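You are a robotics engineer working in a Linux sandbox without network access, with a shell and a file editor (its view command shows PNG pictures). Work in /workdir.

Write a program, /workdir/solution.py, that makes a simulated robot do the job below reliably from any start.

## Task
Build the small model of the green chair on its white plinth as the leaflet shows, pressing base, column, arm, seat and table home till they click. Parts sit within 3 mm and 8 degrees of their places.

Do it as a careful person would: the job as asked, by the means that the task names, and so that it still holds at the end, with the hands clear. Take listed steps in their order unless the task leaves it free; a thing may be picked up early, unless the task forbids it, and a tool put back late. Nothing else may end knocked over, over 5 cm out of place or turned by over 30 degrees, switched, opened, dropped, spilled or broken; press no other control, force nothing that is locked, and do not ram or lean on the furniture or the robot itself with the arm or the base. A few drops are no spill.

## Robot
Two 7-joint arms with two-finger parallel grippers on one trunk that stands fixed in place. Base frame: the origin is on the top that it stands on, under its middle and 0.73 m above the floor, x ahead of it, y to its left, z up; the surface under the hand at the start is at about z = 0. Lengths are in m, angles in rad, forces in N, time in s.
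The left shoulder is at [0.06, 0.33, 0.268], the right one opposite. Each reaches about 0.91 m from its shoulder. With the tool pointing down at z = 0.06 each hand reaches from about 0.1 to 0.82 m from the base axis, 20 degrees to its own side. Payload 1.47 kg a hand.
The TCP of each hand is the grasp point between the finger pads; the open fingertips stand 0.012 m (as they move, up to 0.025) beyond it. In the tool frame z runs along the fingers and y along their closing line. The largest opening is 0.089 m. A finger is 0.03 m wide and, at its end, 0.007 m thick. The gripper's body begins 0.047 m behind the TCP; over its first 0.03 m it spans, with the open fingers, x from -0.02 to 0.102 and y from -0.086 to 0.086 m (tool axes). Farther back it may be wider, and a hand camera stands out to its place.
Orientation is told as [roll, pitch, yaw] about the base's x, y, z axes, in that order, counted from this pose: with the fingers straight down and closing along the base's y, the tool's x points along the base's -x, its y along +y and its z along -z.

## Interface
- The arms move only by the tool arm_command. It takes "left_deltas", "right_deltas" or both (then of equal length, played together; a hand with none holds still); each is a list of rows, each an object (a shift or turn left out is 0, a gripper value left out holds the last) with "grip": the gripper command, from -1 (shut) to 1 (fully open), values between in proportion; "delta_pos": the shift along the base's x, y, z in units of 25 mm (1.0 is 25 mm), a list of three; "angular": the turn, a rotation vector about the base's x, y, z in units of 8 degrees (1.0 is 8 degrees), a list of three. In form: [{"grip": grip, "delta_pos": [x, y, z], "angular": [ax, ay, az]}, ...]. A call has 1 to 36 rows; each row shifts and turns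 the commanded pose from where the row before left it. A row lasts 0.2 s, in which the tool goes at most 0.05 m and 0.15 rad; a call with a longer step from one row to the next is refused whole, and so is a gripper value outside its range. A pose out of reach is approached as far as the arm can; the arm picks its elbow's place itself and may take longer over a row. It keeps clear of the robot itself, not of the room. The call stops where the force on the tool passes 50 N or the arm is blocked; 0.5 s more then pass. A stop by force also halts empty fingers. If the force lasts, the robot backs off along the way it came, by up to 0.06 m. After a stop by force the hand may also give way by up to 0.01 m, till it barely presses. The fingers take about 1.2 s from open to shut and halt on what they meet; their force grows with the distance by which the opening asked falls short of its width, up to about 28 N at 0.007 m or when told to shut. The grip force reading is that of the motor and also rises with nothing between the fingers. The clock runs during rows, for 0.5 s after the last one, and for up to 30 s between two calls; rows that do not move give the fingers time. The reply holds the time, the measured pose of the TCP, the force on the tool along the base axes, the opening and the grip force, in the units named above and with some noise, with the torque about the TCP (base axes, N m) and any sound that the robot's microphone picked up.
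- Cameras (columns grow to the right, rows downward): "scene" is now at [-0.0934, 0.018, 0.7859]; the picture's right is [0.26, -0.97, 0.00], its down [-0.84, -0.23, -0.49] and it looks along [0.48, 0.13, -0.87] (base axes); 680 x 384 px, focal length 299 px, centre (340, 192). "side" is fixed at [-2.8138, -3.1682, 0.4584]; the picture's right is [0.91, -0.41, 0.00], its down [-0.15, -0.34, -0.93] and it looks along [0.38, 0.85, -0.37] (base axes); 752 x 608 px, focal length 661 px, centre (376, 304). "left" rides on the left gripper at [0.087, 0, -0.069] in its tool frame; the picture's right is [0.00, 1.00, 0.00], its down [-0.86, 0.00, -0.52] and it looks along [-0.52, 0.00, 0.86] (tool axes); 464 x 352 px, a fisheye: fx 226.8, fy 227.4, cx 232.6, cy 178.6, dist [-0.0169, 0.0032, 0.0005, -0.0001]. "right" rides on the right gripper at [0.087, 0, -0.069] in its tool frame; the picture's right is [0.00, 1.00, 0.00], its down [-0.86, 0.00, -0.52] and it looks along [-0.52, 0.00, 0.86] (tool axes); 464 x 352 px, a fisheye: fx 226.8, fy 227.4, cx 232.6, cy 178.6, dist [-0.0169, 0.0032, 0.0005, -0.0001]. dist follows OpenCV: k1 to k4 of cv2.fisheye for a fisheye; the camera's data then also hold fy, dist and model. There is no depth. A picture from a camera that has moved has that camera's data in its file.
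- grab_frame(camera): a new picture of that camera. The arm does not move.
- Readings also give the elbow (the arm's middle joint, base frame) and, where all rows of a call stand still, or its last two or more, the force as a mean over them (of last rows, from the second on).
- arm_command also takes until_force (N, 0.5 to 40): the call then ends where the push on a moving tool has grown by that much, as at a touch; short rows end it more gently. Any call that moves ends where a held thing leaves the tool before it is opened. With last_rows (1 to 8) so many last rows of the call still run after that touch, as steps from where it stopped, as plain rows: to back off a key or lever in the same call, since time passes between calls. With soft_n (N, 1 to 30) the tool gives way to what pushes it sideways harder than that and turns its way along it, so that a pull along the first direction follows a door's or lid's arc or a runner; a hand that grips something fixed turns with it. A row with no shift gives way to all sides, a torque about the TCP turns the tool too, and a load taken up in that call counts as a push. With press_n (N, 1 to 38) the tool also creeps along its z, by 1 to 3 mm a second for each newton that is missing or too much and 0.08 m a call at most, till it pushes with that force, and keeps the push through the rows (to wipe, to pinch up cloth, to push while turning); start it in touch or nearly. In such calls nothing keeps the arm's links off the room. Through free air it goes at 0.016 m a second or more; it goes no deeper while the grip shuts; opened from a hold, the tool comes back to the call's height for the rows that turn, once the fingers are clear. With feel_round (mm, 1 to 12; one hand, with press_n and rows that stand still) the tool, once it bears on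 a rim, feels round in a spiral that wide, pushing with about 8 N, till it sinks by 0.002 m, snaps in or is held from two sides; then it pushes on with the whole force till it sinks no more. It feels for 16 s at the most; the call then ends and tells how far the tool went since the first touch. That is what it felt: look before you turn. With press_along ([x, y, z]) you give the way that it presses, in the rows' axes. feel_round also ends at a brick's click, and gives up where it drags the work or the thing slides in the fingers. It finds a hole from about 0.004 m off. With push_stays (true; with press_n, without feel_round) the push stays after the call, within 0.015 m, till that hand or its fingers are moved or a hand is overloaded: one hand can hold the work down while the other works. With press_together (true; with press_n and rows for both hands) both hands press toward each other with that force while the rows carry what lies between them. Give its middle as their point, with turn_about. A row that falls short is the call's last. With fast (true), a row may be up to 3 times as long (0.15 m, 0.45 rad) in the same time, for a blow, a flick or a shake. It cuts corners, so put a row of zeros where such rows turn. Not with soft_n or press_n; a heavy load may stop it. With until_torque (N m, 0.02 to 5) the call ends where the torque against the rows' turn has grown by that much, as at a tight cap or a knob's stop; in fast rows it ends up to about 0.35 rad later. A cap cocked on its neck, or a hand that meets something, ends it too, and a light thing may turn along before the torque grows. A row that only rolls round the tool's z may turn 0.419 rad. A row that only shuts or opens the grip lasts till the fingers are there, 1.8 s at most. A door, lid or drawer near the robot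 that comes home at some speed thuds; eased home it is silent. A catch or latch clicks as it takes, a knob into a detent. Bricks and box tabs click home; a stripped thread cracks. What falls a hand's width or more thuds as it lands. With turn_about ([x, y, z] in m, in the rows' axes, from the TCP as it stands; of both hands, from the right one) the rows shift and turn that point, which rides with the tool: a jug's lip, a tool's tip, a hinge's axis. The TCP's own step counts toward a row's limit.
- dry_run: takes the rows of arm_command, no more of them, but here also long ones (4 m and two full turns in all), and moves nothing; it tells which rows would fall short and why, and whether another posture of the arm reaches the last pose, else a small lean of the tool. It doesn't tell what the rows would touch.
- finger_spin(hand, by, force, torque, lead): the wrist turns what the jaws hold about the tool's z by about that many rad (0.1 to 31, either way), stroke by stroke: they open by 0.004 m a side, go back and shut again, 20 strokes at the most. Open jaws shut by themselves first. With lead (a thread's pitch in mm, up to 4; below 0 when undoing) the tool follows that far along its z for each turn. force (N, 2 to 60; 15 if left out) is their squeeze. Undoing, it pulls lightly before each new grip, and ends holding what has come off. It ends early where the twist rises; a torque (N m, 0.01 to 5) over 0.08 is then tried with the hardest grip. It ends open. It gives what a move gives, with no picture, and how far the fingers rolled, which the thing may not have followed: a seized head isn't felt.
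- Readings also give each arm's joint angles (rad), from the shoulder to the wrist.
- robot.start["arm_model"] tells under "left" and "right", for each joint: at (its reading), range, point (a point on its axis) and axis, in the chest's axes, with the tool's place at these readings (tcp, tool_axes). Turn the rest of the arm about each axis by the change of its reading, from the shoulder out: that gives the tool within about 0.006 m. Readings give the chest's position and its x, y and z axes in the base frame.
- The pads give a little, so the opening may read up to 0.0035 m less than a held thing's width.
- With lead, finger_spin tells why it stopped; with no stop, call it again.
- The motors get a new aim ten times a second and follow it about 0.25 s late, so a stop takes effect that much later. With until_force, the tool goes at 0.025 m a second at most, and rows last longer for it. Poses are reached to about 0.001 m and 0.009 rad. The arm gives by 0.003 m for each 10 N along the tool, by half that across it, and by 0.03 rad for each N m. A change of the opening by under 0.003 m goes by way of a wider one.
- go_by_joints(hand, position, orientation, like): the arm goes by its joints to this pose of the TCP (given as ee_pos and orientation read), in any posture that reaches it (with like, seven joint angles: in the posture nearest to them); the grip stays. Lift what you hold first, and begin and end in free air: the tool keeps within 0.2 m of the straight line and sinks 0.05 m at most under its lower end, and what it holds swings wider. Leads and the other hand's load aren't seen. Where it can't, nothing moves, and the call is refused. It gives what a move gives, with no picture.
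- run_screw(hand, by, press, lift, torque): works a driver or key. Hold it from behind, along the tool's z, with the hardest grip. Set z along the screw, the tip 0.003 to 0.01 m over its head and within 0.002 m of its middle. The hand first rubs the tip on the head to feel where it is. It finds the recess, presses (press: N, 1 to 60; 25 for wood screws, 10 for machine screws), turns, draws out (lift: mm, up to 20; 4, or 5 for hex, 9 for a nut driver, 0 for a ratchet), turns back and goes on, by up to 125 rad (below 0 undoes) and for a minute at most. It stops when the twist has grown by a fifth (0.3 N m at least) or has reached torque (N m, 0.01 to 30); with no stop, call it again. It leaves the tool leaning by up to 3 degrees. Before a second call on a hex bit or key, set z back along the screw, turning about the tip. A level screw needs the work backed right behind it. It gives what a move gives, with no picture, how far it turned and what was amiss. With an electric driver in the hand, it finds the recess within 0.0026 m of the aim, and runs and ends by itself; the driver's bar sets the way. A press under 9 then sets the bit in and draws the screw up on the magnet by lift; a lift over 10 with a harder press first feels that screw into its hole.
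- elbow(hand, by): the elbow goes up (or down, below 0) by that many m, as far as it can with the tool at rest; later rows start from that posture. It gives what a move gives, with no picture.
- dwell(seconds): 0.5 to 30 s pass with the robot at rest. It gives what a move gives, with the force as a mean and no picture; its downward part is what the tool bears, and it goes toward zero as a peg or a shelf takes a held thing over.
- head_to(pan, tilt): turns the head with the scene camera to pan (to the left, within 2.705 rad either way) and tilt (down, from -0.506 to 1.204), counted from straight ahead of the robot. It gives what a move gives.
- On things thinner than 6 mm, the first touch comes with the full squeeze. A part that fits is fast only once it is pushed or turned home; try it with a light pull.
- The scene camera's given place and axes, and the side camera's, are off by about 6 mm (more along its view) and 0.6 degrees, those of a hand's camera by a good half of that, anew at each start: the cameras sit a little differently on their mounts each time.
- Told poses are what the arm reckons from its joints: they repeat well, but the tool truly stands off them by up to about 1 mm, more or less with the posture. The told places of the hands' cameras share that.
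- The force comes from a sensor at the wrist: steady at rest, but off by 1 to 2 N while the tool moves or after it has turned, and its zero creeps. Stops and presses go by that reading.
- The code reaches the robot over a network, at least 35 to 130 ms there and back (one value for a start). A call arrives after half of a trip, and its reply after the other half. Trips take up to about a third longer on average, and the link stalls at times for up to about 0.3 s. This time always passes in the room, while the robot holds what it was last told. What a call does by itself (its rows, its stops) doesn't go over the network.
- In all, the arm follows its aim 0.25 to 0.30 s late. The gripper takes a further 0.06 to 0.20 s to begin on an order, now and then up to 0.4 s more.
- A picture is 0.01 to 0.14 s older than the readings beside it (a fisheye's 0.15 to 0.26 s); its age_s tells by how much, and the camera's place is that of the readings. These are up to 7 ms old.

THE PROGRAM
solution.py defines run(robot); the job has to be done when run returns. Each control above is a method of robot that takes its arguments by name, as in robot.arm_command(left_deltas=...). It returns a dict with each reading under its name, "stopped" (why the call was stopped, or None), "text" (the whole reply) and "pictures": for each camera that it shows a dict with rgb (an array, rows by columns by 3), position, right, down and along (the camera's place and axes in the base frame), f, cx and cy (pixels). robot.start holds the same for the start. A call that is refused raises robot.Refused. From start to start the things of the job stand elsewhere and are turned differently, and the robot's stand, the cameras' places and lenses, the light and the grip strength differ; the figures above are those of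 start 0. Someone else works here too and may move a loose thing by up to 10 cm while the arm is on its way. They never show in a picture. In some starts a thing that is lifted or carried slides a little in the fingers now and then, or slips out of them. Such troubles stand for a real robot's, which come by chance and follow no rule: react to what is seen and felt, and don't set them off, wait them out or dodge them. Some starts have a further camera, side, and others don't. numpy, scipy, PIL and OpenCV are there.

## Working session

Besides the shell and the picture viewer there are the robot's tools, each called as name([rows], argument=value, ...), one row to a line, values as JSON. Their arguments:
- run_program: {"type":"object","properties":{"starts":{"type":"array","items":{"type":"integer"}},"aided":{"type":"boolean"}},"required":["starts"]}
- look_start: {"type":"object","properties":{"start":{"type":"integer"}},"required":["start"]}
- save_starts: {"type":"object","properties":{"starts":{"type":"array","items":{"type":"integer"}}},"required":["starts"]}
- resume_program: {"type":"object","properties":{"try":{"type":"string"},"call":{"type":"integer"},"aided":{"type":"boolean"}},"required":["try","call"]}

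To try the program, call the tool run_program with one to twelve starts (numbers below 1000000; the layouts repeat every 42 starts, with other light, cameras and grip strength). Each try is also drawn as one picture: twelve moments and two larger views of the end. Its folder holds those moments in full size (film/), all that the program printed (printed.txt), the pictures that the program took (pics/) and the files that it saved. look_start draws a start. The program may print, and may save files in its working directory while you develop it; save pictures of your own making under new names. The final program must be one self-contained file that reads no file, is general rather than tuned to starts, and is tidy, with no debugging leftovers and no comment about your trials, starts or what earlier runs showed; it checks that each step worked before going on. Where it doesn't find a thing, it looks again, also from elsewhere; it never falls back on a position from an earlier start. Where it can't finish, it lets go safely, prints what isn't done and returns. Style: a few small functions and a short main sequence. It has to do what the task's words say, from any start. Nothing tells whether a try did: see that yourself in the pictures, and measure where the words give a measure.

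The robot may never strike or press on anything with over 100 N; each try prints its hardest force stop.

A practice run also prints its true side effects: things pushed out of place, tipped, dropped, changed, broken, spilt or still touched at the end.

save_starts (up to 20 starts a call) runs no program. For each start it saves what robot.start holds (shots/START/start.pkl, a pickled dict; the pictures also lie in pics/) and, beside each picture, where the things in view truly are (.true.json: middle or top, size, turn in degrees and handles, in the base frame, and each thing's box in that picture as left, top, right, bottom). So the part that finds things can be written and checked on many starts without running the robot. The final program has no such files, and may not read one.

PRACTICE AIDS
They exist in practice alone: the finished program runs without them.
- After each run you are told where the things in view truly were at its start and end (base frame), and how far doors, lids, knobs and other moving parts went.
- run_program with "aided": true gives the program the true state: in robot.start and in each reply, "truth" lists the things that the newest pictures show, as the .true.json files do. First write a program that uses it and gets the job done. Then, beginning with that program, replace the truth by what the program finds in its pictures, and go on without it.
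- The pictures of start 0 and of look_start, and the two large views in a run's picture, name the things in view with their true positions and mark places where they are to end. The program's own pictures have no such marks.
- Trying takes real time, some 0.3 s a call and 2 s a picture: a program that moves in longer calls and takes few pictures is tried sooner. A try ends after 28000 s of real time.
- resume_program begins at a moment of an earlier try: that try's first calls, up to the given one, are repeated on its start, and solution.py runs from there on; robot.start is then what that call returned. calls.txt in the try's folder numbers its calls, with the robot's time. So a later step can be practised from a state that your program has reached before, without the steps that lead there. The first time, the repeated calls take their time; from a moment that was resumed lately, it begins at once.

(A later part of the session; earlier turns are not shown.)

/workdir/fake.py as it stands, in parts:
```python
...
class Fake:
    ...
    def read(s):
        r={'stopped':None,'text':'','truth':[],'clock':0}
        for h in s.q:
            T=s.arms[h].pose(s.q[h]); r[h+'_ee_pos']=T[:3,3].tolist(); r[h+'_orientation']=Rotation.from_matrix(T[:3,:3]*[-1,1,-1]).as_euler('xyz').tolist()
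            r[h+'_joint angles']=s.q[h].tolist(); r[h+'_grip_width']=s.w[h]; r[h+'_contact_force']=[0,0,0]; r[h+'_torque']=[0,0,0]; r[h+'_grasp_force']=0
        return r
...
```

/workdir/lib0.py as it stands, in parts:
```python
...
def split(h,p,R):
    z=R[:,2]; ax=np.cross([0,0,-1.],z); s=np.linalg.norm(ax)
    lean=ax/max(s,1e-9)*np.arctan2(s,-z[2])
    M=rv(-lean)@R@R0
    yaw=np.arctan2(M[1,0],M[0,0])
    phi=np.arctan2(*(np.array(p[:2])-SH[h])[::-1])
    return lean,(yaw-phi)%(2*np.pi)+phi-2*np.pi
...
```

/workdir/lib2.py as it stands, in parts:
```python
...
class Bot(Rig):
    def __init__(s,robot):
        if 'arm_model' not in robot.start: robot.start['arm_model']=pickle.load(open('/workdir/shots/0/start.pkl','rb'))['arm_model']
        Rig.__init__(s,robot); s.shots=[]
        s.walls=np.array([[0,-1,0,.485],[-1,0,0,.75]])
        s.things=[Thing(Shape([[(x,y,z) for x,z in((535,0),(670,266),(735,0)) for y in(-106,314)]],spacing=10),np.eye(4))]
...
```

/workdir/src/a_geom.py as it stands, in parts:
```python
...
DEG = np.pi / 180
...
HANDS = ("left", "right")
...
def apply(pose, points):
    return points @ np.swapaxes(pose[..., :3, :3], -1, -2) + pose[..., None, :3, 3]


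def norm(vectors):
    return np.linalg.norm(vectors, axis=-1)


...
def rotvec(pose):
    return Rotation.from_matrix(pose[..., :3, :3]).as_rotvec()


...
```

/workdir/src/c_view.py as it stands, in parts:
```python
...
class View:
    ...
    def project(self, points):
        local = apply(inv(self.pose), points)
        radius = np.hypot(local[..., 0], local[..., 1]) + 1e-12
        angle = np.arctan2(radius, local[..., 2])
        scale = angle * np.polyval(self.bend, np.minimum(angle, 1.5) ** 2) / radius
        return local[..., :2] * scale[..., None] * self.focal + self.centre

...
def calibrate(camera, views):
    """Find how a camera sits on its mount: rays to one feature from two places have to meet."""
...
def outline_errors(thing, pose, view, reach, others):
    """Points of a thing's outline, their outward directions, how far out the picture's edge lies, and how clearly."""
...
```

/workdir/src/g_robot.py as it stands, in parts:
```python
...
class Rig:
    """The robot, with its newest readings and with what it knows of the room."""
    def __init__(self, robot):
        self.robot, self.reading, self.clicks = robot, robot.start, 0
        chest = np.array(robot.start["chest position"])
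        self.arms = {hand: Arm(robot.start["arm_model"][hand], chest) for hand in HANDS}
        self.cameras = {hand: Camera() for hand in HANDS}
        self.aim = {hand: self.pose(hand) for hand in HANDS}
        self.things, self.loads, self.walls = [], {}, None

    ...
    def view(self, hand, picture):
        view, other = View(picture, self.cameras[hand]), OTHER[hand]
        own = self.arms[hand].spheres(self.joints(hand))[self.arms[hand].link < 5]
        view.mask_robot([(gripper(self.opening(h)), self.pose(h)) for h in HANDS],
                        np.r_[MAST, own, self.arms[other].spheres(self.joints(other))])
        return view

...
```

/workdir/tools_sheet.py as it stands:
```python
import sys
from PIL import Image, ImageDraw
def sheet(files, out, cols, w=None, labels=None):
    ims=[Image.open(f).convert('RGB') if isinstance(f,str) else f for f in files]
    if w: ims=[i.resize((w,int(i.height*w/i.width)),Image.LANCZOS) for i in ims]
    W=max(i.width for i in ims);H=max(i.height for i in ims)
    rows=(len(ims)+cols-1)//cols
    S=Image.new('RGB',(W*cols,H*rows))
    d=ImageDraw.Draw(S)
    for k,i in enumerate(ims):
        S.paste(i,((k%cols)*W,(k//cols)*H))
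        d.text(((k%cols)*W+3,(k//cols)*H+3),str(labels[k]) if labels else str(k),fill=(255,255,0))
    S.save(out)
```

run_program(starts=[13,15,21,23,25,30,36,39,48,75], aided=true)

```text
start 13: the program ran to its end; ended at 86 s after 70 calls; force stops 0; side effects: none; picture: runs/025_start13/film.png
truly, at the start (base frame, m): model castor middle [0.226, 0.324, 0.011], turned -100.0 degrees; model castor middle [0.169, 0.385, 0.011], turned -118.0 degrees; model castor middle [0.166, 0.298, 0.011], turned -170.0 degrees; model castor middle [0.36, 0.076, 0.011], turned 81.0 degrees; model castor middle [0.278, 0.124, 0.008], turned -85.0 degrees; model tablet middle [0.248, 0.013, 0.03], turned -90.0 degrees; model bottle middle [0.144, 0.227, 0.023], turned 141.0 degrees; model sign middle [0.2, 0.013, 0.027], turned -90.0 degrees; model star base middle [0.435, -0.05, 0.022], turned -96.0 degrees; model column middle [0.324, 0.519, 0.051], turned -90.0 degrees; model swing arm middle [0.157, 0.131, 0.043], turned -44.0 degrees; model seat middle [0.416, 0.348, 0.068], turned -170.0 degrees; model table middle [0.158, -0.143, 0.019], turned -62.0 degrees; leaflet middle [0.635, 0.204, 0.133], turned -90.0 degrees; board marker middle [0.342, -0.239, 0.071], turned -90.0 degrees; model table rest middle [0.246, -0.069, 0.014], turned -90.0 degrees
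truly, at the end (base frame, m): model castor middle [0.226, 0.324, 0.011], turned -100.0 degrees; model castor middle [0.169, 0.385, 0.011], turned -118.0 degrees; model castor middle [0.166, 0.298, 0.011], turned -170.0 degrees; model tablet middle [0.248, 0.013, 0.03], turned -90.0 degrees; model bottle middle [0.144, 0.227, 0.023], turned 141.0 degrees; model sign middle [0.2, 0.013, 0.027], turned -90.0 degrees; model star base middle [0.435, -0.05, 0.022], turned -96.0 degrees; model column middle [0.324, 0.519, 0.051], turned -90.0 degrees; model swing arm middle [0.157, 0.131, 0.043], turned -44.0 degrees; model seat middle [0.416, 0.348, 0.068], turned -170.0 degrees; model table middle [0.158, -0.143, 0.019], turned -62.0 degrees; lamp post middle [0.434, -0.301, 0.097], turned -90.0 degrees
truly, parts that move: display table bottle holder slides from 0 (shut) to 86 (open) mm: 0 at the start, 0 to 0 on the way, 0 at the end
13 0.20400000000000001
24 55.542901277542114 [70, 24]

start 15: the program ran to its end; ended at 92 s after 71 calls; force stops 0; side effects: none; picture: runs/025_start15/film.png
truly, at the start (base frame, m): model castor middle [0.228, 0.026, 0.025], turned -150.0 degrees; model castor middle [0.239, 0.114, 0.026], turned 119.0 degrees; model castor middle [0.177, 0.033, 0.011], turned 63.0 degrees; model castor middle [0.154, -0.114, 0.011], turned -5.0 degrees; model castor middle [0.191, 0.078, 0.011], turned 140.0 degrees; model tablet middle [0.276, -0.074, 0.03], turned -87.0 degrees; model bottle middle [0.178, -0.148, 0.023], turned -17.0 degrees; model sign middle [0.228, -0.076, 0.027], turned -87.0 degrees; model star base middle [0.462, -0.175, 0.022], turned -86.0 degrees; model column middle [0.324, 0.419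, 0.051], turned -90.0 degrees; model swing arm middle [0.455, 0.428, 0.055], turned -35.0 degrees; model seat middle [0.366, 0.14, 0.075], turned -142.0 degrees; model table middle [0.279, -0.203, 0.027], turned -87.0 degrees; board marker middle [0.342, -0.339, 0.071], turned -90.0 degrees; lamp post middle [0.434, -0.401, 0.097], turned -90.0 degrees; model parts board middle [0.361, 0.349, 0.014], turned -90.0 degrees
truly, at the end (base frame, m): model castor middle [0.228, 0.026, 0.025], turned -150.0 degrees; model castor middle [0.239, 0.114, 0.026], turned 119.0 degrees; model castor middle [0.177, 0.033, 0.011], turned 63.0 degrees; model castor middle [0.154, -0.114, 0.011], turned -5.0 degrees; model castor middle [0.191, 0.078, 0.011], turned 140.0 degrees; model tablet middle [0.276, -0.074, 0.03], turned -87.0 degrees; model bottle middle [0.178, -0.148, 0.023], turned -17.0 degrees; model sign middle [0.228, -0.076, 0.027], turned -87.0 degrees; model star base middle [0.462, -0.175, 0.022], turned -86.0 degrees; model column middle [0.324, 0.419, 0.051], turned -90.0 degrees; model swing arm middle [0.455, 0.428, 0.055], turned -35.0 degrees; model seat middle [0.366, 0.14, 0.075], turned -142.0 degrees; model table middle [0.279, -0.203, 0.027], turned -87.0 degrees; lamp post middle [0.434, -0.401, 0.097], turned -90.0 degrees
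truly, parts that move: display table bottle holder slides from 0 (shut) to 86 (open) mm: 0 at the start, 0 to 0 on the way, 0 at the end
15 0.104
24 58.21961188316345 [71, 24]

start 21: the program ran to its end; ended at 87 s after 71 calls; force stops 0; side effects: none; picture: runs/025_start21/film.png
truly, at the start (base frame, m): model castor middle [0.201, 0.107, 0.011], turned 78.0 degrees; model castor middle [0.286, 0.012, 0.008], turned 86.0 degrees; model castor middle [0.147, -0.004, 0.011], turned -55.0 degrees; model castor middle [0.141, 0.188, 0.011], turned -81.0 degrees; model castor middle [0.227, 0.072, 0.024], turned 25.0 degrees; model tablet middle [0.276, -0.086, 0.03], turned -90.0 degrees; model bottle middle [0.158, -0.176, 0.023], turned 171.0 degrees; model sign middle [0.228, -0.086, 0.027], turned -90.0 degrees; model star base middle [0.442, -0.131, 0.022], turned -90.0 degrees; model column middle [0.324, 0.419, 0.051], turned -90.0 degrees; model swing arm middle [0.245, 0.387, 0.055], turned -110.0 degrees; model seat middle [0.41, 0.217, 0.075], turned 159.0 degrees; model table middle [0.272, -0.215, 0.027], turned -90.0 degrees; model parts board middle [0.361, 0.349, 0.014], turned -90.0 degrees; leaflet middle [0.635, 0.104, 0.133], turned -90.0 degrees; model table rest middle [0.274, -0.168, 0.014], turned -90.0 degrees
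truly, at the end (base frame, m): model castor middle [0.201, 0.107, 0.011], turned 78.0 degrees; model castor middle [0.286, 0.012, 0.008], turned 86.0 degrees; model castor middle [0.147, -0.004, 0.011], turned -55.0 degrees; model castor middle [0.141, 0.188, 0.011], turned -81.0 degrees; model castor middle [0.227, 0.072, 0.024], turned 25.0 degrees; model tablet middle [0.276, -0.086, 0.03], turned -90.0 degrees; model bottle middle [0.158, -0.176, 0.023], turned 171.0 degrees; model sign middle [0.228, -0.086, 0.027], turned -90.0 degrees; model star base middle [0.442, -0.131, 0.022], turned -90.0 degrees; model column middle [0.324, 0.419, 0.051], turned -90.0 degrees; model swing arm middle [0.245, 0.387, 0.055], turned -110.0 degrees; model seat middle [0.41, 0.217, 0.075], turned 159.0 degrees; model table middle [0.272, -0.215, 0.027], turned -90.0 degrees; lamp post middle [0.434, -0.401, 0.097], turned -90.0 degrees
truly, parts that move: display table bottle holder slides from 0 (shut) to 86 (open) mm: 0 at the start, 0 to 0 on the way, 0 at the end
21 0.104
24 64.22835111618042 [71, 24]

start 23: the program ran to its end; ended at 91 s after 71 calls; force stops 0; side effects: none; picture: runs/025_start23/film.png
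truly, at the start (base frame, m): model castor middle [0.195, 0.254, 0.011], turned 169.0 degrees; model castor middle [0.298, 0.469, 0.011], turned 0.0 degrees; model castor middle [0.256, 0.155, 0.011], turned -88.0 degrees; model castor middle [0.177, 0.201, 0.011], turned 23.0 degrees; model castor middle [0.141, 0.11, 0.011], turned 94.0 degrees; model tablet middle [0.252, -0.082, 0.03], turned -93.0 degrees; model bottle middle [0.141, -0.09, 0.023], turned 156.0 degrees; model sign middle [0.204, -0.079, 0.027], turned -93.0 degrees; model star base middle [0.417, -0.156, 0.022], turned -93.0 degrees; model column middle [0.324, 0.419, 0.051], turned -90.0 degrees; model swing arm middle [0.231, 0.322, 0.015], turned 15.0 degrees; model seat middle [0.459, 0.063, 0.074], turned 18.0 degrees; model table middle [0.24, -0.211, 0.027], turned -93.0 degrees; leaflet middle [0.635, 0.104, 0.133], turned -90.0 degrees; castor strip middle [0.231, 0.112, 0.007], turned -77.0 degrees; model parts board middle [0.361, 0.349, 0.014], turned -90.0 degrees
truly, at the end (base frame, m): model castor middle [0.195, 0.254, 0.011], turned 169.0 degrees; model castor middle [0.298, 0.469, 0.011], turned 0.0 degrees; model castor middle [0.256, 0.155, 0.011], turned -88.0 degrees; model castor middle [0.177, 0.201, 0.011], turned 23.0 degrees; model castor middle [0.141, 0.11, 0.011], turned 94.0 degrees; model tablet middle [0.252, -0.082, 0.03], turned -93.0 degrees; model bottle middle [0.141, -0.09, 0.023], turned 156.0 degrees; model sign middle [0.204, -0.079, 0.027], turned -93.0 degrees; model star base middle [0.417, -0.156, 0.022], turned -93.0 degrees; model column middle [0.324, 0.419, 0.051], turned -90.0 degrees; model swing arm middle [0.231, 0.322, 0.015],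 turned 15.0 degrees; model seat middle [0.459, 0.063, 0.074], turned 18.0 degrees; model table middle [0.24, -0.211, 0.027], turned -93.0 degrees; lamp post middle [0.434, -0.401, 0.097], turned -90.0 degrees
truly, parts that move: display table bottle holder slides from 0 (shut) to 86 (open) mm: 0 at the start, 0 to 0 on the way, 0 at the end
23 0.104
24 65.3114423751831 [71, 24]

start 25: the program ran to its end; ended at 99 s after 73 calls; force stops 0; side effects: none; picture: runs/025_start25/film.png
truly, at the start (base frame, m): model castor middle [0.184, -0.075, 0.011], turned 119.0 degrees; model castor middle [0.201, 0.264, 0.011], turned 145.0 degrees; model castor middle [0.24, 0.209, 0.026], turned 68.0 degrees; model castor middle [0.366, 0.031, 0.011], turned 36.0 degrees; model castor middle [0.191, 0.201, 0.011], turned -42.0 degrees; model tablet middle [0.276, -0.036, 0.03], turned -90.0 degrees; model bottle middle [0.319, 0.032, 0.017], turned 169.0 degrees; model sign middle [0.228, -0.036, 0.027], turned -90.0 degrees; model star base middle [0.442, -0.081, 0.022], turned -90.0 degrees; model column middle [0.296, 0.467, 0.051], turned -87.0 degrees; model swing arm middle [0.404, 0.478, 0.055], turned -33.0 degrees; model seat middle [0.345, 0.138, 0.075], turned -165.0 degrees; model table middle [0.272, -0.166, 0.027], turned -90.0 degrees; model parts board middle [0.337, 0.399, 0.014], turned -87.0 degrees; board marker middle [0.342, -0.289, 0.071], turned -90.0 degrees; model table rest middle [0.274, -0.119, 0.014], turned -90.0 degrees
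truly, at the end (base frame, m): model castor middle [0.184, -0.075, 0.011], turned 119.0 degrees; model castor middle [0.201, 0.264, 0.011], turned 145.0 degrees; model castor middle [0.24, 0.209, 0.026], turned 68.0 degrees; model castor middle [0.191, 0.201, 0.011], turned -42.0 degrees; model tablet middle [0.276, -0.036, 0.03], turned -90.0 degrees; model bottle middle [0.319, 0.032, 0.017], turned 169.0 degrees; model sign middle [0.228, -0.036, 0.027], turned -90.0 degrees; model star base middle [0.442, -0.081, 0.022], turned -90.0 degrees; model column middle [0.296, 0.467, 0.051], turned -87.0 degrees; model swing arm middle [0.404, 0.478, 0.055], turned -33.0 degrees; model seat middle [0.345, 0.138, 0.075], turned -165.0 degrees; model table middle [0.272, -0.166, 0.027], turned -90.0 degrees; lamp post middle [0.434, -0.351, 0.097], turned -90.0 degrees
truly, parts that move: display table bottle holder slides from 0 (shut) to 86 (open) mm: 0 at the start, 0 to 0 on the way, 0 at the end
25 0.154
24 68.30585169792175 [73, 24]

start 30: the program ran to its end; ended at 94 s after 71 calls; force stops 0; side effects: none; picture: runs/025_start30/film.png
truly, at the start (base frame, m): model castor middle [0.195, 0.212, 0.008], turned 84.0 degrees; model castor middle [0.135, 0.256, 0.011], turned 108.0 degrees; model castor middle [0.137, 0.123, 0.011], turned 92.0 degrees; model castor middle [0.214, 0.319, 0.011], turned 90.0 degrees; model castor middle [0.2, 0.409, 0.011], turned 49.0 degrees; model tablet middle [0.276, 0.114, 0.03], turned -90.0 degrees; model bottle middle [0.358, 0.178, 0.023], turned 168.0 degrees; model sign middle [0.228, 0.114, 0.027], turned -90.0 degrees; model star base middle [0.442, 0.069, 0.022], turned -90.0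 degrees; model column middle [0.324, 0.619, 0.051], turned -90.0 degrees; model swing arm middle [0.092, 0.461, 0.043], turned -89.0 degrees; model seat middle [0.447, 0.429, 0.07], turned -158.0 degrees; model table middle [0.272, -0.015, 0.027], turned -90.0 degrees; model parts board middle [0.361, 0.549, 0.014], turned -90.0 degrees; board marker middle [0.342, -0.139, 0.071], turned -90.0 degrees; lamp post middle [0.434, -0.201, 0.097], turned -90.0 degrees
truly, at the end (base frame, m): model castor middle [0.195, 0.212, 0.008], turned 84.0 degrees; model castor middle [0.135, 0.256, 0.011], turned 108.0 degrees; model castor middle [0.137, 0.123, 0.011], turned 92.0 degrees; model castor middle [0.2, 0.409, 0.011], turned 49.0 degrees; model tablet middle [0.276, 0.114, 0.03], turned -90.0 degrees; model bottle middle [0.358, 0.178, 0.023], turned 168.0 degrees; model sign middle [0.228, 0.114, 0.027], turned -90.0 degrees; model star base middle [0.442, 0.069, 0.022], turned -90.0 degrees; model column middle [0.324, 0.619, 0.051], turned -90.0 degrees; model swing arm middle [0.092, 0.461, 0.043], turned -89.0 degrees; model seat middle [0.447, 0.429, 0.07], turned -158.0 degrees; model table middle [0.272, -0.015, 0.027], turned -90.0 degrees; leaflet middle [0.59, -0.521, 0.2], turned -90.0 degrees
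truly, parts that move: display table bottle holder slides from 0 (shut) to 86 (open) mm: 0 at the start, 0 to 0 on the way, 0 at the end
30 0.304
24 65.64252638816833 [71, 24]

start 36: the program ran to its end; ended at 90 s after 70 calls; force stops 0; side effects: none; picture: runs/025_start36/film.png
truly, at the start (base frame, m): model castor middle [0.18, 0.246, 0.011], turned 89.0 degrees; model castor middle [0.224, 0.23, 0.011], turned -165.0 degrees; model castor middle [0.267, 0.181, 0.011], turned -96.0 degrees; model castor middle [0.274, 0.033, 0.008], turned 90.0 degrees; model castor middle [0.158, 0.112, 0.011], turned 86.0 degrees; model tablet middle [0.276, -0.086, 0.03], turned -90.0 degrees; model bottle middle [0.295, -0.02, 0.009], turned 61.0 degrees; model sign middle [0.228, -0.086, 0.027], turned -90.0 degrees; model star base middle [0.578, -0.232, 0.022], turned -167.0 degrees; model column middle [0.332, 0.445, 0.051], turned -92.0 degrees; model swing arm middle [0.188, 0.427, 0.015], turned -72.0 degrees; model seat middle [0.414, 0.304, 0.071], turned -101.0 degrees; model table middle [0.208, -0.218, 0.019], turned -95.0 degrees; leaflet middle [0.635, 0.104, 0.133], turned -90.0 degrees; model parts board middle [0.366, 0.374, 0.014], turned -92.0 degrees; castor strip middle [0.237, 0.11, 0.007], turned -89.0 degrees
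truly, at the end (base frame, m): model castor middle [0.18, 0.246, 0.011], turned 89.0 degrees; model castor middle [0.224, 0.23, 0.011], turned -165.0 degrees; model castor middle [0.267, 0.181, 0.011], turned -96.0 degrees; model castor middle [0.274, 0.033, 0.008], turned 90.0 degrees; model castor middle [0.158, 0.112, 0.011], turned 86.0 degrees; model tablet middle [0.276, -0.086, 0.03], turned -90.0 degrees; model bottle middle [0.295, -0.02, 0.009], turned 61.0 degrees; model sign middle [0.228, -0.086, 0.027], turned -90.0 degrees; model star base middle [0.578, -0.232, 0.022], turned -167.0 degrees; model column middle [0.332, 0.445, 0.051], turned -92.0 degrees; model swing arm middle [0.188, 0.427, 0.015], turned -72.0 degrees; model seat middle [0.414, 0.304, 0.071], turned -101.0 degrees; model table middle [0.208, -0.218, 0.019], turned -95.0 degrees; lamp post middle [0.434, -0.401, 0.097], turned -90.0 degrees
truly, parts that move: display table bottle holder slides from 0 (shut) to 86 (open) mm: 0 at the start, 0 to 0 on the way, 0 at the end
36 0.104
24 62.52674055099487 [70, 24]

start 39: the program ran to its end; ended at 87 s after 70 calls; force stops 0; side effects: none; picture: runs/025_start39/film.png
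truly, at the start (base frame, m): model castor middle [0.258, 0.003, 0.023], turned 8.0 degrees; model castor middle [0.197, 0.116, 0.008], turned 176.0 degrees; model castor middle [0.138, -0.106, 0.011], turned -50.0 degrees; model castor middle [0.28, 0.117, 0.011], turned -133.0 degrees; model castor middle [0.158, -0.07, 0.011], turned 62.0 degrees; model tablet middle [0.276, -0.086, 0.03], turned -90.0 degrees; model bottle middle [0.13, 0.148, 0.023], turned 98.0 degrees; model sign middle [0.228, -0.086, 0.027], turned -90.0 degrees; model star base middle [0.437, -0.118, 0.022], turned -84.0 degrees; model column middle [0.25, 0.421, 0.051], turned -82.0 degrees; model swing arm middle [0.187, 0.398, 0.055], turned -164.0 degrees; model seat middle [0.401, 0.309, 0.072], turned -118.0 degrees; model table middle [0.248, -0.206, 0.022], turned -15.0 degrees; leaflet middle [0.635, 0.104, 0.133], turned -90.0 degrees; model parts board middle [0.296, 0.356, 0.014], turned -82.0 degrees; castor strip middle [0.239, 0.104, 0.007], turned -90.0 degrees
truly, at the end (base frame, m): model castor middle [0.258, 0.003, 0.023], turned 8.0 degrees; model castor middle [0.197, 0.116, 0.008], turned 176.0 degrees; model castor middle [0.138, -0.106, 0.011], turned -50.0 degrees; model castor middle [0.28, 0.117, 0.011], turned -133.0 degrees; model castor middle [0.158, -0.07, 0.011], turned 62.0 degrees; model tablet middle [0.276, -0.086, 0.03], turned -90.0 degrees; model bottle middle [0.13, 0.148, 0.023], turned 98.0 degrees; model sign middle [0.228, -0.086, 0.027], turned -90.0 degrees; model star base middle [0.437, -0.118, 0.022], turned -84.0 degrees; model column middle [0.25, 0.421, 0.051], turned -82.0 degrees; model swing arm middle [0.187, 0.398, 0.055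], turned -164.0 degrees; model seat middle [0.401, 0.309, 0.072], turned -118.0 degrees; model table middle [0.248, -0.206, 0.022], turned -15.0 degrees; lamp post middle [0.434, -0.401, 0.097], turned -90.0 degrees
truly, parts that move: display table bottle holder slides from 0 (shut) to 86 (open) mm: 0 at the start, 0 to 0 on the way, 0 at the end
39 0.104
24 62.908201694488525 [70, 24]

start 48: the program ran to its end; ended at 91 s after 71 calls; force stops 0; side effects: none; picture: runs/025_start48/film.png
truly, at the start (base frame, m): model castor middle [0.186, 0.329, 0.011], turned 105.0 degrees; model castor middle [0.196, 0.247, 0.011], turned -112.0 degrees; model castor middle [0.187, 0.369, 0.011], turned 128.0 degrees; model castor middle [0.135, 0.027, 0.011], turned -38.0 degrees; model castor middle [0.168, 0.13, 0.011], turned 134.0 degrees; model tablet middle [0.227, -0.007, 0.03], turned -90.0 degrees; model bottle middle [0.135, 0.177, 0.023], turned -52.0 degrees; model sign middle [0.179, -0.007, 0.027], turned -90.0 degrees; model star base middle [0.408, -0.057, 0.022], turned -73.0 degrees; model column middle [0.329, 0.517, 0.051], turned -93.0 degrees; model swing arm middle [0.235, 0.48, 0.055], turned 156.0 degrees; model seat middle [0.404, 0.368, 0.072], turned 96.0 degrees; model table middle [0.142, -0.159, 0.018], turned -3.0 degrees; model parts board middle [0.362, 0.445, 0.014], turned -93.0 degrees; leaflet middle [0.635, 0.204, 0.133], turned -90.0 degrees; board marker middle [0.342, -0.239, 0.071], turned -90.0 degrees
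truly, at the end (base frame, m): model castor middle [0.186, 0.329, 0.011], turned 105.0 degrees; model castor middle [0.196, 0.247, 0.011], turned -112.0 degrees; model castor middle [0.187, 0.369, 0.011], turned 128.0 degrees; model castor middle [0.135, 0.027, 0.011], turned -38.0 degrees; model castor middle [0.168, 0.13, 0.011], turned 134.0 degrees; model tablet middle [0.227, -0.007, 0.03], turned -90.0 degrees; model bottle middle [0.135, 0.177, 0.023], turned -52.0 degrees; model sign middle [0.179, -0.007, 0.027], turned -90.0 degrees; model star base middle [0.408, -0.057, 0.022], turned -73.0 degrees; model column middle [0.329, 0.517, 0.051], turned -93.0 degrees; model swing arm middle [0.235, 0.48, 0.055], turned 156.0 degrees; model seat middle [0.404, 0.368, 0.072], turned 96.0 degrees; model table middle [0.142, -0.159, 0.018], turned -3.0 degrees; lamp post middle [0.434, -0.301, 0.097], turned -90.0 degrees
truly, parts that move: display table bottle holder slides from 0 (shut) to 86 (open) mm: 0 at the start, 0 to 0 on the way, 0 at the end
3 0.20400000000000001
24 62.18042874336243 [71, 24]

start 75: the program ran to its end; ended at 145 s after 117 calls; force stops 39, the hardest at 77 N; side effects: pressed on wall right with the arm or base; picture: runs/025_start75/film.png
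truly, at the start (base frame, m): model castor middle [0.395, 0.224, 0.011], turned -152.0 degrees; model castor middle [0.166, -0.002, 0.011], turned -6.0 degrees; model castor middle [0.369, -0.017, 0.011], turned -41.0 degrees; model castor middle [0.283, 0.1, 0.011], turned 26.0 degrees; model castor middle [0.286, 0.202, 0.008], turned -90.0 degrees; model tablet middle [0.257, -0.074, 0.03], turned -88.0 degrees; model bottle middle [0.204, 0.023, 0.023], turned -178.0 degrees; model sign middle [0.209, -0.075, 0.027], turned -88.0 degrees; model star base middle [0.442, -0.131, 0.022], turned -90.0 degrees; model column middle [0.292, 0.436, 0.051], turned -85.0 degrees; model swing arm middle [0.127, 0.172, 0.043], turned -133.0 degrees; model seat middle [0.392, 0.322, 0.073], turned 179.0 degrees; model table middle [0.21, -0.237, 0.022], turned -92.0 degrees; model parts board middle [0.335, 0.369, 0.014], turned -85.0 degrees; leaflet middle [0.635, 0.104, 0.133], turned -90.0 degrees; model table rest middle [0.257, -0.156, 0.014], turned -88.0 degrees
truly, at the end (base frame, m): model castor middle [0.166, -0.002, 0.011], turned -6.0 degrees; model tablet middle [0.257, -0.074, 0.03], turned -88.0 degrees; model bottle middle [0.204, 0.023, 0.023], turned -178.0 degrees; model sign middle [0.209, -0.075, 0.027], turned -88.0 degrees; model star base middle [0.442, -0.131, 0.022], turned -90.0 degrees; model column middle [0.292, 0.436, 0.051], turned -85.0 degrees; model swing arm middle [0.127, 0.172, 0.043], turned -133.0 degrees; model seat middle [0.392, 0.322, 0.073], turned 179.0 degrees; model table middle [0.21, -0.237, 0.022], turned -92.0 degrees; lamp post middle [0.434, -0.401, 0.097], turned -90.0 degrees
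truly, parts that move: display table bottle holder slides from 0 (shut) to 86 (open) mm: 0 at the start, 0 to 0 on the way, 0 at the end
37 0.20400000000000001
24 90.7795205116272 [117, 24]
```

```bash
cd /workdir; grep -h -e POSTURE -e STOP -e refus -e 'no view' runs/025*/log.txt; cat > off.py <<'E'
import pickle, numpy as np, cv2, sys, time, types, glob, os
from PIL import Image
from tools_sheet import sheet
def _f(x):
    if isinstance(x,np.ndarray) and x.shape==(4,4): return '<%s %s>'%(np.round(x[:3,3]*1e3,1).tolist(),np.round(rotvec(x)/DEG,1).tolist())
    if isinstance(x,np.ndarray): return str(np.round(x,3).tolist())
    if isinstance(x,(float,np.floating)): return '%.4g'%x
    return str(x)
VERBOSE=[0]
def log(*a):
    if VERBOSE[0]: print(*map(_f,a))
def say(*a): print(*map(_f,a))
for f in sorted(glob.glob('/workdir/src/*.py')): exec(compile(open(f).read(),f,'exec'))
np.set_printoptions(precision=2,suppress=True,linewidth=200)
def shots(run):
    out=[]
    with open(f'/workdir/runs/{run}/shots.pkl','rb') as f:
        while 1:
            try: out.append(pickle.load(f))
            except EOFError: return out
def pin_y(run):
    i=int(run.split('start')[1])%42
    return .104+{25:50,9:400,**{k:100 for k in (2,3,6,13,22,34,37)},**{k:200 for k in (30,31,41)}}.get(i,0)/1e3
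def load(run,idx=None):
    S=shots(run); r0=dict(S[0]['read']); r0.setdefault('arm_model',pickle.load(open('/workdir/shots/0/start.pkl','rb'))['arm_model'])
    rig=Rig(types.SimpleNamespace(start=r0)); V=[]
    for i,s in enumerate(S):
        if idx is not None and i not in idx: continue
        rig.reading=s['read']; v=rig.view(s['hand'],s['pic']); v.raw=s['pic']['rgb']; v.s=s; v.n=i; V.append(v)
    return rig,V
def truths(V):
    out=[]
    for v in V[::-1]:
        for t in v.s['truth'] or []:
            if not any(o['name']==t['name'] and norm(np.subtract(o['centre'],t['centre']))<(.012 if 'castor' in t['name'] or 'marker' in t['name'] else .2) for o in out): out.append(t)
    return out
def overlay(v,thing,pose,size=300,others=(),zoom=1.15):
    p,o,e,c=outline_errors(thing,pose,v,2,others); uv=v.project(apply(pose,thing.shape.corners))
    m=(uv.min(0)+uv.max(0))/2; k=size/(np.ptp(uv,axis=0).max()*zoom+8)
    im=cv2.warpAffine(v.raw,np.array([[k,0,size/2-k*m[0]],[0,k,size/2-k*m[1]]]),(size,size),flags=cv2.INTER_CUBIC)
    im=(255*(im/max(np.percentile(im,99),1)).clip(0,1)**.75).astype(np.uint8)
    for q,ee,cc in zip((v.project(p)-m)*k+size/2,e,c): cv2.circle(im,q.round().astype(int),1,(0,255,0) if abs(ee)<1 and cc>.4 else (255,0,0),-1)
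    return Image.fromarray(im)
SURVEYS=[os.path.basename(p) for p in sorted(glob.glob('/workdir/runs/02[45]_*'))]
E
cat > tmp/a.py <<'E'
import sys; sys.path.insert(0,'.')
from off import *
rig,V=load('024_start5'); sheet([Image.fromarray(v.raw) for v in V[:24:2]],'tmp/s.png',4,400)
for run in SURVEYS:
    t=time.time(); rig,V=load(run)
    for h in HANDS: calibrate(rig.cameras[h],V)
    say(run,*[rig.cameras[h].mount for h in HANDS],time.time()-t)
    pickle.dump({h:rig.cameras[h].mount for h in HANDS},open(f'tmp/{run}.mount','wb'))
E
python tmp/a.py
```

```text
[  26 c28 p11] POSTURE OFF right [0.585, -0.077, 0.171, 1.913, -0.014, 1.442, -0.218] [0.954, -0.031, 0.082, 1.964, 0.059, 1.13, -0.593] [0.726, -0.031, 0.309, 1.965, 0.066, 1.126, -0.597]
[  35 c32 p12] POSTURE OFF right [1.398, 0.075, 0.164, 1.44, -0.394, 1.716, -0.187] [1.609, 0.029, -0.075, 1.831, -0.388, 1.386, -0.087] [1.363, 0.033, 0.176, 1.829, -0.398, 1.389, -0.08]
[  34 c34 p13] POSTURE OFF right [1.107, -0.159, 0.227, 1.976, -0.159, 1.478, -0.878] [1.357, 0.023, 0.028, 1.829, -0.142, 1.306, -1.44] [1.14, 0.023, 0.25, 1.829, -0.15, 1.307, -1.436]
[  38 c39 p14] POSTURE OFF left [-0.073, -0.504, 0.105, 1.744, 0.042, 1.548, 0.037] [0.618, -1.012, 0.295, 2.587, -0.035, 1.672, -2.566] [0.29, -0.826, 0.262, 2.264, 0.017, 1.627, -1.602]
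[  38 c39 p14] STOPPED go_by_joints stopped (left hand): the arm was blocked (forearm on something outside); the commanded pose is now the measured one
[  39 c40 p14] POSTURE OFF left [0.29, -0.826, 0.262, 2.264, 0.017, 1.627, -1.602] [0.618, -1.012, 0.295, 2.587, -0.035, 1.672, -2.566] [0.297, -0.876, 0.3, 2.33, 0.03, 1.637, -1.838]
[  39 c40 p14] STOPPED go_by_joints stopped (left hand): the arm was blocked (forearm on something outside); the commanded pose is now the measured one
[  40 c41 p14] POSTURE OFF left [0.297, -0.876, 0.3, 2.33, 0.03, 1.637, -1.838] [0.618, -1.012, 0.295, 2.587, -0.035, 1.672, -2.566] [0.278, -0.913, 0.332, 2.365, 0.049, 1.644, -1.981]
[  40 c41 p14] STOPPED go_by_joints stopped (left hand): the arm was blocked (forearm on something outside); the commanded pose is now the measured one
[  41 c42 p14] POSTURE OFF left [0.278, -0.913, 0.332, 2.365, 0.049, 1.644, -1.981] [0.703, -0.992, 0.244, 2.587, -0.072, 1.675, -2.505] [0.276, -0.951, 0.36, 2.409, 0.061, 1.653, -2.14]
[  41 c42 p14] STOPPED go_by_joints stopped (left hand): the arm was blocked (forearm on something outside); the commanded pose is now the measured one
[  42 c43 p14] POSTURE OFF left [0.276, -0.951, 0.36, 2.409, 0.061, 1.653, -2.14] [0.703, -0.992, 0.244, 2.587, -0.072, 1.675, -2.505] [0.288, -0.976, 0.375, 2.438, 0.047, 1.66, -2.246]
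[  42 c43 p14] STOPPED go_by_joints stopped (left hand): the arm was blocked (forearm on something outside); the commanded pose is now the measured one
[  43 c44 p14] POSTURE OFF left [0.288, -0.976, 0.375, 2.438, 0.047, 1.66, -2.246] [0.703, -0.992, 0.244, 2.587, -0.072, 1.675, -2.505] [0.269, -0.998, 0.389, 2.454, 0.059, 1.665, -2.33]
[  43 c44 p14] STOPPED go_by_joints stopped (left hand): the arm was blocked (forearm on something outside); the commanded pose is now the measured one
[  44 c45 p14] POSTURE OFF left [0.269, -0.998, 0.389, 2.454, 0.059, 1.665, -2.33] [0.347, -1.091, 0.027, 2.649, 0.021, 1.579, -2.461] [0.222, -1.042, 0.323, 2.51, 0.08, 1.644, -2.412]
[  44 c45 p14] STOPPED go_by_joints stopped (left hand): the arm was blocked (forearm on something outside); the commanded pose is now the measured one
[  45 c46 p14] POSTURE OFF left [0.222, -1.042, 0.323, 2.51, 0.08, 1.644, -2.412] [0.347, -1.091, 0.027, 2.649, 0.021, 1.579, -2.461] [0.192, -1.066, 0.258, 2.553, 0.091, 1.628, -2.478]
[  45 c46 p14] STOPPED go_by_joints stopped (left hand): the arm was blocked (forearm on something outside); the commanded pose is now the measured one
[  46 c47 p14] POSTURE OFF left [0.192, -1.066, 0.258, 2.553, 0.091, 1.628, -2.478] [0.347, -1.091, 0.027, 2.649, 0.021, 1.579, -2.461] [0.182, -1.079, 0.213, 2.58, 0.089, 1.621, -2.51]
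[  46 c47 p14] STOPPED go_by_joints stopped (left hand): the arm was blocked (forearm on something outside); the commanded pose is now the measured one
[  58 c63 p19] STOPPED go_by_joints stopped (left hand): the force on the tool passed its limit at 50 N (the readings are from after the stop); the commanded pose is now the measured one
[  63 c70 p21] POSTURE OFF left [-0.206, -0.471, -0.038, 2.285, 0.079, 1.433, 0.723] [-0.346, -0.828, -0.003, 2.635, -0.218, 1.236, 1.161] [-0.255, -0.607, 0.065, 2.429, -0.087, 1.358, 0.887]
[  63 c70 p21] STOPPED go_by_joints stopped (left hand): the force on the tool passed its limit at 59 N (the readings are from after the stop); the commanded pose is now the measured one
[  63 c71 p21] POSTURE OFF left [-0.255, -0.607, 0.065, 2.429, -0.087, 1.358, 0.887] [-0.346, -0.828, -0.003, 2.635, -0.218, 1.236, 1.161] [-0.272, -0.668, 0.105, 2.499, -0.145, 1.314, 0.972]
[  63 c71 p21] STOPPED go_by_joints stopped (left hand): the force on the tool passed its limit at 55 N (the readings are from after the stop); the commanded pose is now the measured one
[  64 c72 p21] STOPPED go_by_joints stopped (left hand): the force on the tool passed its limit at 52 N (the readings are from after the stop); the commanded pose is now the measured one
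[  64 c73 p21] POSTURE OFF left [-0.283, -0.702, 0.124, 2.534, -0.175, 1.292, 1.026] [-0.26, -0.829, -0.067, 2.632, -0.271, 1.251, 1.213] [-0.267, -0.721, 0.129, 2.557, -0.213, 1.281, 1.08]
[  64 c73 p21] STOPPED go_by_joints stopped (left hand): the force on the tool passed its limit at 53 N (the readings are from after the stop); the commanded pose is now the measured one
[  65 c74 p21] POSTURE OFF left [-0.267, -0.721, 0.129, 2.557, -0.213, 1.281, 1.08] [-0.26, -0.829, -0.067, 2.632, -0.271, 1.251, 1.213] [-0.243, -0.744, 0.131, 2.587, -0.278, 1.276, 1.148]
[  65 c74 p21] STOPPED go_by_joints stopped (left hand): the force on the tool passed its limit at 68 N (the readings are from after the stop); the commanded pose is now the measured one
[  65 c75 p21] POSTURE OFF left [-0.243, -0.744, 0.131, 2.587, -0.278, 1.276, 1.148] [-0.26, -0.829, -0.067, 2.632, -0.271, 1.251, 1.213] [-0.232, -0.757, 0.131, 2.604, -0.3, 1.272, 1.185]
[  65 c75 p21] STOPPED go_by_joints stopped (left hand): the force on the tool passed its limit at 66 N (the readings are from after the stop); the commanded pose is now the measured one
[  66 c76 p21] POSTURE OFF left [-0.232, -0.757, 0.131, 2.604, -0.3, 1.272, 1.185] [-0.57, -1.076, -0.055, 2.79, -0.012, 1.145, 0.271] [-0.339, -0.909, 0.166, 2.7, -0.237, 1.21, 0.834]
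[  66 c76 p21] STOPPED go_by_joints stopped (left hand): the force on the tool passed its limit at 66 N (the readings are from after the stop); the commanded pose is now the measured one
[  66 c77 p21] POSTURE OFF left [-0.339, -0.909, 0.166, 2.7, -0.237, 1.21, 0.834] [-0.57, -1.076, -0.055, 2.79, -0.012, 1.145, 0.271] [-0.414, -1.023, 0.178, 2.768, -0.185, 1.164, 0.553]
[  66 c77 p21] STOPPED go_by_joints stopped (left hand): the force on the tool passed its limit at 77 N (the readings are from after the stop); the commanded pose is now the measured one
[  67 c78 p21] POSTURE OFF left [-0.414, -1.023, 0.178, 2.768, -0.185, 1.164, 0.553] [-0.57, -1.076, -0.055, 2.79, -0.012, 1.145, 0.271] [-0.447, -1.065, 0.15, 2.787, -0.136, 1.154, 0.426]
[  67 c78 p21] STOPPED go_by_joints stopped (left hand): the force on the tool passed its limit at 75 N (the readings are from after the stop); the commanded pose is now the measured one
[  67 c79 p21] POSTURE OFF left [-0.447, -1.065, 0.15, 2.787, -0.136, 1.154, 0.426] [-0.711, -1.075, 0.049, 2.789, 0.111, 1.151, 0.157] [-0.522, -1.094, 0.175, 2.794, -0.051, 1.145, 0.307]
[  67 c79 p21] STOPPED go_by_joints stopped (left hand): the force on the tool passed its limit at 54 N (the readings are from after the stop); the commanded pose is now the measured one
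[  68 c80 p21] STOPPED go_by_joints stopped (left hand): the force on the tool passed its limit at 53 N (the readings are from after the stop); the commanded pose is now the measured one
[  69 c81 p21] POSTURE OFF left [-0.562, -1.101, 0.188, 2.794, -0.005, 1.145, 0.25] [-0.711, -1.075, 0.049, 2.789, 0.111, 1.151, 0.157] [-0.586, -1.107, 0.202, 2.794, 0.021, 1.148, 0.222]
[  69 c81 p21] STOPPED go_by_joints stopped (left hand): the force on the tool passed its limit at 51 N (the readings are from after the stop); the commanded pose is now the measured one
[  70 c82 p21] POSTURE OFF left [-0.586, -1.107, 0.202, 2.794, 0.021, 1.148, 0.222] [-0.415, -0.483, 0.1, 2.384, -0.202, 1.387, 1.745] [-0.503, -0.956, 0.297, 2.707, -0.103, 1.194, 0.728]
[  70 c82 p21] STOPPED go_by_joints stopped (left hand): the force on the tool passed its limit at 68 N (the readings are from after the stop); the commanded pose is now the measured one
[  70 c83 p21] POSTURE OFF left [-0.503, -0.956, 0.297, 2.707, -0.103, 1.194, 0.728] [-0.415, -0.483, 0.1, 2.384, -0.202, 1.387, 1.745] [-0.447, -0.745, 0.312, 2.573, -0.194, 1.276, 1.229]
[  70 c83 p21] STOPPED go_by_joints stopped (left hand): the force on the tool passed its limit at 55 N (the readings are from after the stop); the commanded pose is now the measured one
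[  71 c84 p21] POSTURE OFF left [-0.447, -0.745, 0.312, 2.573, -0.194, 1.276, 1.229] [-0.415, -0.483, 0.1, 2.384, -0.202, 1.387, 1.745] [-0.412, -0.583, 0.337, 2.463, -0.279, 1.346, 1.607]
[  71 c84 p21] STOPPED go_by_joints stopped (left hand): the force on the tool passed its limit at 73 N (the readings are from after the stop); the commanded pose is now the measured one
[  71 c85 p21] STOPPED go_by_joints stopped (left hand): the force on the tool passed its limit at 54 N (the readings are from after the stop); the commanded pose is now the measured one
[  72 c86 p21] STOPPED go_by_joints stopped (left hand): the force on the tool passed its limit at 56 N (the readings are from after the stop); the commanded pose is now the measured one
[  72 c87 p21] STOPPED go_by_joints stopped (left hand): the force on the tool passed its limit at 55 N (the readings are from after the stop); the commanded pose is now the measured one
[  76 c91 p22] POSTURE OFF left [-0.377, -1.21, -0.007, 2.862, -0.134, 1.159, 0.36] [-0.754, -1.134, -0.132, 2.612, 0.129, 1.696, 1.44] [-0.38, -1.182, 0.065, 2.824, -0.127, 1.234, 0.49]
[  76 c91 p22] STOPPED go_by_joints stopped (left hand): the force on the tool passed its limit at 61 N (the readings are from after the stop); the commanded pose is now the measured one
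[  76 c92 p22] POSTURE OFF left [-0.38, -1.182, 0.065, 2.824, -0.127, 1.234, 0.49] [-0.754, -1.134, -0.132, 2.612, 0.129, 1.696, 1.44] [-0.405, -1.161, 0.106, 2.787, -0.094, 1.297, 0.614]
[  76 c92 p22] STOPPED go_by_joints stopped (left hand): the force on the tool passed its limit at 54 N (the readings are from after the stop); the commanded pose is now the measured one
[  77 c93 p22] POSTURE OFF left [-0.405, -1.161, 0.106, 2.787, -0.094, 1.297, 0.614] [-0.754, -1.134, -0.132, 2.612, 0.129, 1.696, 1.44] [-0.422, -1.145, 0.143, 2.752, -0.072, 1.363, 0.742]
[  77 c93 p22] STOPPED go_by_joints stopped (left hand): the force on the tool passed its limit at 52 N (the readings are from after the stop); the commanded pose is now the measured one
[  77 c94 p22] POSTURE OFF left [-0.422, -1.145, 0.143, 2.752, -0.072, 1.363, 0.742] [-0.503, -1.18, -0.255, 2.615, 0.015, 1.68, 1.632] [-0.415, -1.145, 0.141, 2.726, -0.059, 1.415, 0.897]
[  77 c94 p22] STOPPED go_by_joints stopped (left hand): the force on the tool passed its limit at 51 N (the readings are from after the stop); the commanded pose is now the measured one
[  78 c95 p22] POSTURE OFF left [-0.415, -1.145, 0.141, 2.726, -0.059, 1.415, 0.897] [-0.503, -1.18, -0.255, 2.615, 0.015, 1.68, 1.632] [-0.414, -1.145, 0.129, 2.702, -0.044, 1.464, 1.031]
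[  78 c95 p22] STOPPED go_by_joints stopped (left hand): the force on the tool passed its limit at 50 N (the readings are from after the stop); the commanded pose is now the measured one
[  78 c96 p22] POSTURE OFF left [-0.414, -1.145, 0.129, 2.702, -0.044, 1.464, 1.031] [-0.503, -1.18, -0.255, 2.615, 0.015, 1.68, 1.632] [-0.417, -1.143, 0.11, 2.67, -0.031, 1.515, 1.182]
[  78 c96 p22] STOPPED go_by_joints stopped (left hand): the force on the tool passed its limit at 52 N (the readings are from after the stop); the commanded pose is now the measured one
[  81 c100 p23] POSTURE OFF left [-0.508, -1.115, -0.019, 2.627, 0.12, 1.618, 1.656] [-0.637, -1.494, -0.214, 2.803, -0.183, 1.517, 1.623] [-0.532, -1.187, -0.009, 2.663, 0.089, 1.595, 1.662]
[  81 c100 p23] STOPPED go_by_joints stopped (left hand): the force on the tool passed its limit at 50 N (the readings are from after the stop); the commanded pose is now the measured one
[  81 c101 p23] POSTURE OFF left [-0.532, -1.187, -0.009, 2.663, 0.089, 1.595, 1.662] [-0.637, -1.494, -0.214, 2.803, -0.183, 1.517, 1.623] [-0.546, -1.234, 0.009, 2.69, 0.066, 1.583, 1.667]
[  81 c101 p23] STOPPED go_by_joints stopped (left hand): the force on the tool passed its limit at 50 N (the readings are from after the stop); the commanded pose is now the measured one
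[  82 c102 p23] POSTURE OFF left [-0.546, -1.234, 0.009, 2.69, 0.066, 1.583, 1.667] [-0.637, -1.494, -0.214, 2.803, -0.183, 1.517, 1.623] [-0.569, -1.293, 0.035, 2.719, 0.037, 1.564, 1.682]
[  82 c102 p23] STOPPED go_by_joints stopped (left hand): the force on the tool passed its limit at 62 N (the readings are from after the stop); the commanded pose is now the measured one
[  83 c103 p23] POSTURE OFF left [-0.569, -1.293, 0.035, 2.719, 0.037, 1.564, 1.682] [-0.397, -1.552, -0.29, 2.791, -0.332, 1.579, 1.824] [-0.518, -1.361, 0.009, 2.745, -0.033, 1.566, 1.735]
[  83 c103 p23] STOPPED go_by_joints stopped (left hand): the force on the tool passed its limit at 55 N (the readings are from after the stop); the commanded pose is now the measured one
[  83 c104 p23] POSTURE OFF left [-0.518, -1.361, 0.009, 2.745, -0.033, 1.566, 1.735] [-0.397, -1.552, -0.29, 2.791, -0.332, 1.579, 1.824] [-0.489, -1.398, 0.003, 2.759, -0.073, 1.569, 1.773]
[  83 c104 p23] STOPPED go_by_joints stopped (left hand): the force on the tool passed its limit at 50 N (the readings are from after the stop); the commanded pose is now the measured one
[  84 c105 p23] POSTURE OFF left [-0.489, -1.398, 0.003, 2.759, -0.073, 1.569, 1.773] [-0.397, -1.552, -0.29, 2.791, -0.332, 1.579, 1.824] [-0.463, -1.435, -0.005, 2.773, -0.115, 1.569, 1.81]
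[  84 c105 p23] STOPPED go_by_joints stopped (left hand): the force on the tool passed its limit at 51 N (the readings are from after the stop); the commanded pose is now the measured one
[  84 c106 p23] POSTURE OFF left [-0.463, -1.435, -0.005, 2.773, -0.115, 1.569, 1.81] [-0.725, -0.925, 0.013, 2.59, 0.009, 1.478, 2.286] [-0.56, -1.258, 0.016, 2.705, -0.059, 1.545, 1.97]
[  84 c106 p23] STOPPED go_by_joints stopped (left hand): the force on the tool passed its limit at 50 N (the readings are from after the stop); the commanded pose is now the measured one
[  85 c107 p23] POSTURE OFF left [-0.56, -1.258, 0.016, 2.705, -0.059, 1.545, 1.97] [-0.725, -0.925, 0.013, 2.59, 0.009, 1.478, 2.286] [-0.583, -1.243, 0.054, 2.698, -0.037, 1.536, 2.035]
[  85 c107 p23] STOPPED go_by_joints stopped (left hand): the force on the tool passed its limit at 51 N (the readings are from after the stop); the commanded pose is now the measured one
[  85 c108 p23] POSTURE OFF left [-0.583, -1.243, 0.054, 2.698, -0.037, 1.536, 2.035] [-0.725, -0.925, 0.013, 2.59, 0.009, 1.478, 2.286] [-0.602, -1.229, 0.086, 2.69, -0.019, 1.527, 2.087]
[  85 c108 p23] STOPPED go_by_joints stopped (left hand): the force on the tool passed its limit at 56 N (the readings are from after the stop); the commanded pose is now the measured one
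[  86 c109 p23] POSTURE OFF left [-0.602, -1.229, 0.086, 2.69, -0.019, 1.527, 2.087] [-0.565, -0.93, -0.092, 2.589, -0.075, 1.482, 2.391] [-0.586, -1.218, 0.089, 2.681, -0.019, 1.524, 2.157]
[  86 c109 p23] STOPPED go_by_joints stopped (left hand): the force on the tool passed its limit at 57 N (the readings are from after the stop); the commanded pose is now the measured one
[  86 c110 p23] POSTURE OFF left [-0.586, -1.218, 0.089, 2.681, -0.019, 1.524, 2.157] [-0.565, -0.93, -0.092, 2.589, -0.075, 1.482, 2.391] [-0.585, -1.203, 0.098, 2.672, -0.014, 1.522, 2.215]
[  86 c110 p23] STOPPED go_by_joints stopped (left hand): the force on the tool passed its limit at 55 N (the readings are from after the stop); the commanded pose is now the measured one
[  87 c111 p23] POSTURE OFF left [-0.585, -1.203, 0.098, 2.672, -0.014, 1.522, 2.215] [-0.565, -0.93, -0.092, 2.589, -0.075, 1.482, 2.391] [-0.585, -1.19, 0.103, 2.663, -0.009, 1.52, 2.248]
[  87 c111 p23] STOPPED go_by_joints stopped (left hand): the force on the tool passed its limit at 51 N (the readings are from after the stop); the commanded pose is now the measured one
[  87 c112 p23] STOPPED go_by_joints stopped (left hand): the force on the tool passed its limit at 50 N (the readings are from after the stop); the commanded pose is now the measured one
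[  90 c116 p24] POSTURE OFF left [-0.426, -1.278, 0.01, 2.772, -0.176, 1.463, 2.054] [0.114, -0.497, -0.003, 1.741, -0.039, 1.551, 0.105] [-0.394, -1.278, 0.042, 2.733, -0.155, 1.449, 1.939]
[  90 c116 p24] STOPPED go_by_joints stopped (left hand): the force on the tool passed its limit at 50 N (the readings are from after the stop); the commanded pose is now the measured one
024_start10 <[0.4, 0.3, -4.0] [-0.1, -0.3, -0.1]> <[1.1, -3.1, 5.7] [-0.0, -0.5, -0.3]> 3.745
024_start24 <[0.3, -0.3, 3.3] [-0.2, 0.2, -0.5]> <[-3.2, -4.6, 2.4] [-0.1, 0.1, 0.0]> 4.296
024_start5 <[-0.1, -1.4, 2.5] [-0.3, -0.0, 0.0]> <[0.6, -0.4, 1.3] [0.1, -0.3, 0.1]> 3.836
024_start9 <[1.4, -0.6, 4.0] [-0.2, 0.3, 0.1]> <[-1.0, 0.4, 10.7] [-0.4, -0.2, 0.3]> 3.848
025_start13 <[0.6, 0.5, 1.8] [0.0, -0.0, 0.3]> <[2.0, 1.2, 1.1] [0.3, 0.1, -0.2]> 3.931
025_start15 <[4.0, -0.3, -6.2] [-0.3, 0.1, -0.1]> <[-0.4, 4.6, 3.9] [0.1, 0.3, 0.4]> 3.898
025_start21 <[0.1, 0.9, 5.6] [0.4, 0.3, -0.5]> <[0.8, 0.6, 1.1] [0.0, -0.3, 0.0]> 3.579
025_start23 <[-1.7, 2.0, 2.8] [-0.2, 0.1, -0.3]> <[1.6, -1.6, 0.0] [-0.0, 0.3, -0.3]> 3.931
025_start25 <[-2.5, 2.0, -1.0] [0.1, 0.1, -0.2]> <[-0.1, -2.8, -1.7] [0.1, 0.1, -0.3]> 3.759
025_start30 <[-0.1, 3.2, 5.6] [0.5, -0.0, 0.3]> <[1.9, 3.5, -6.3] [-0.1, 0.2, -0.0]> 3.907
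025_start36 <[2.2, 3.8, 1.7] [0.0, 0.0, -0.1]> <[2.4, -0.1, -1.9] [0.0, 0.1, -0.2]> 3.312
025_start39 <[4.5, -2.6, 0.5] [-0.0, -0.4, -0.1]> <[-1.5, 1.3, 11.8] [-0.2, 0.1, -0.2]> 3.807
025_start48 <[1.4, -0.8, -2.2] [0.1, 0.4, 0.1]> <[-0.4, -2.8, 3.3] [-0.3, -0.1, -0.0]> 4.007
025_start75 <[2.8, -0.4, 3.3] [0.1, 0.2, 0.2]> <[-0.6, 1.3, -2.3] [-0.1, 0.0, 0.0]> 3.776
```

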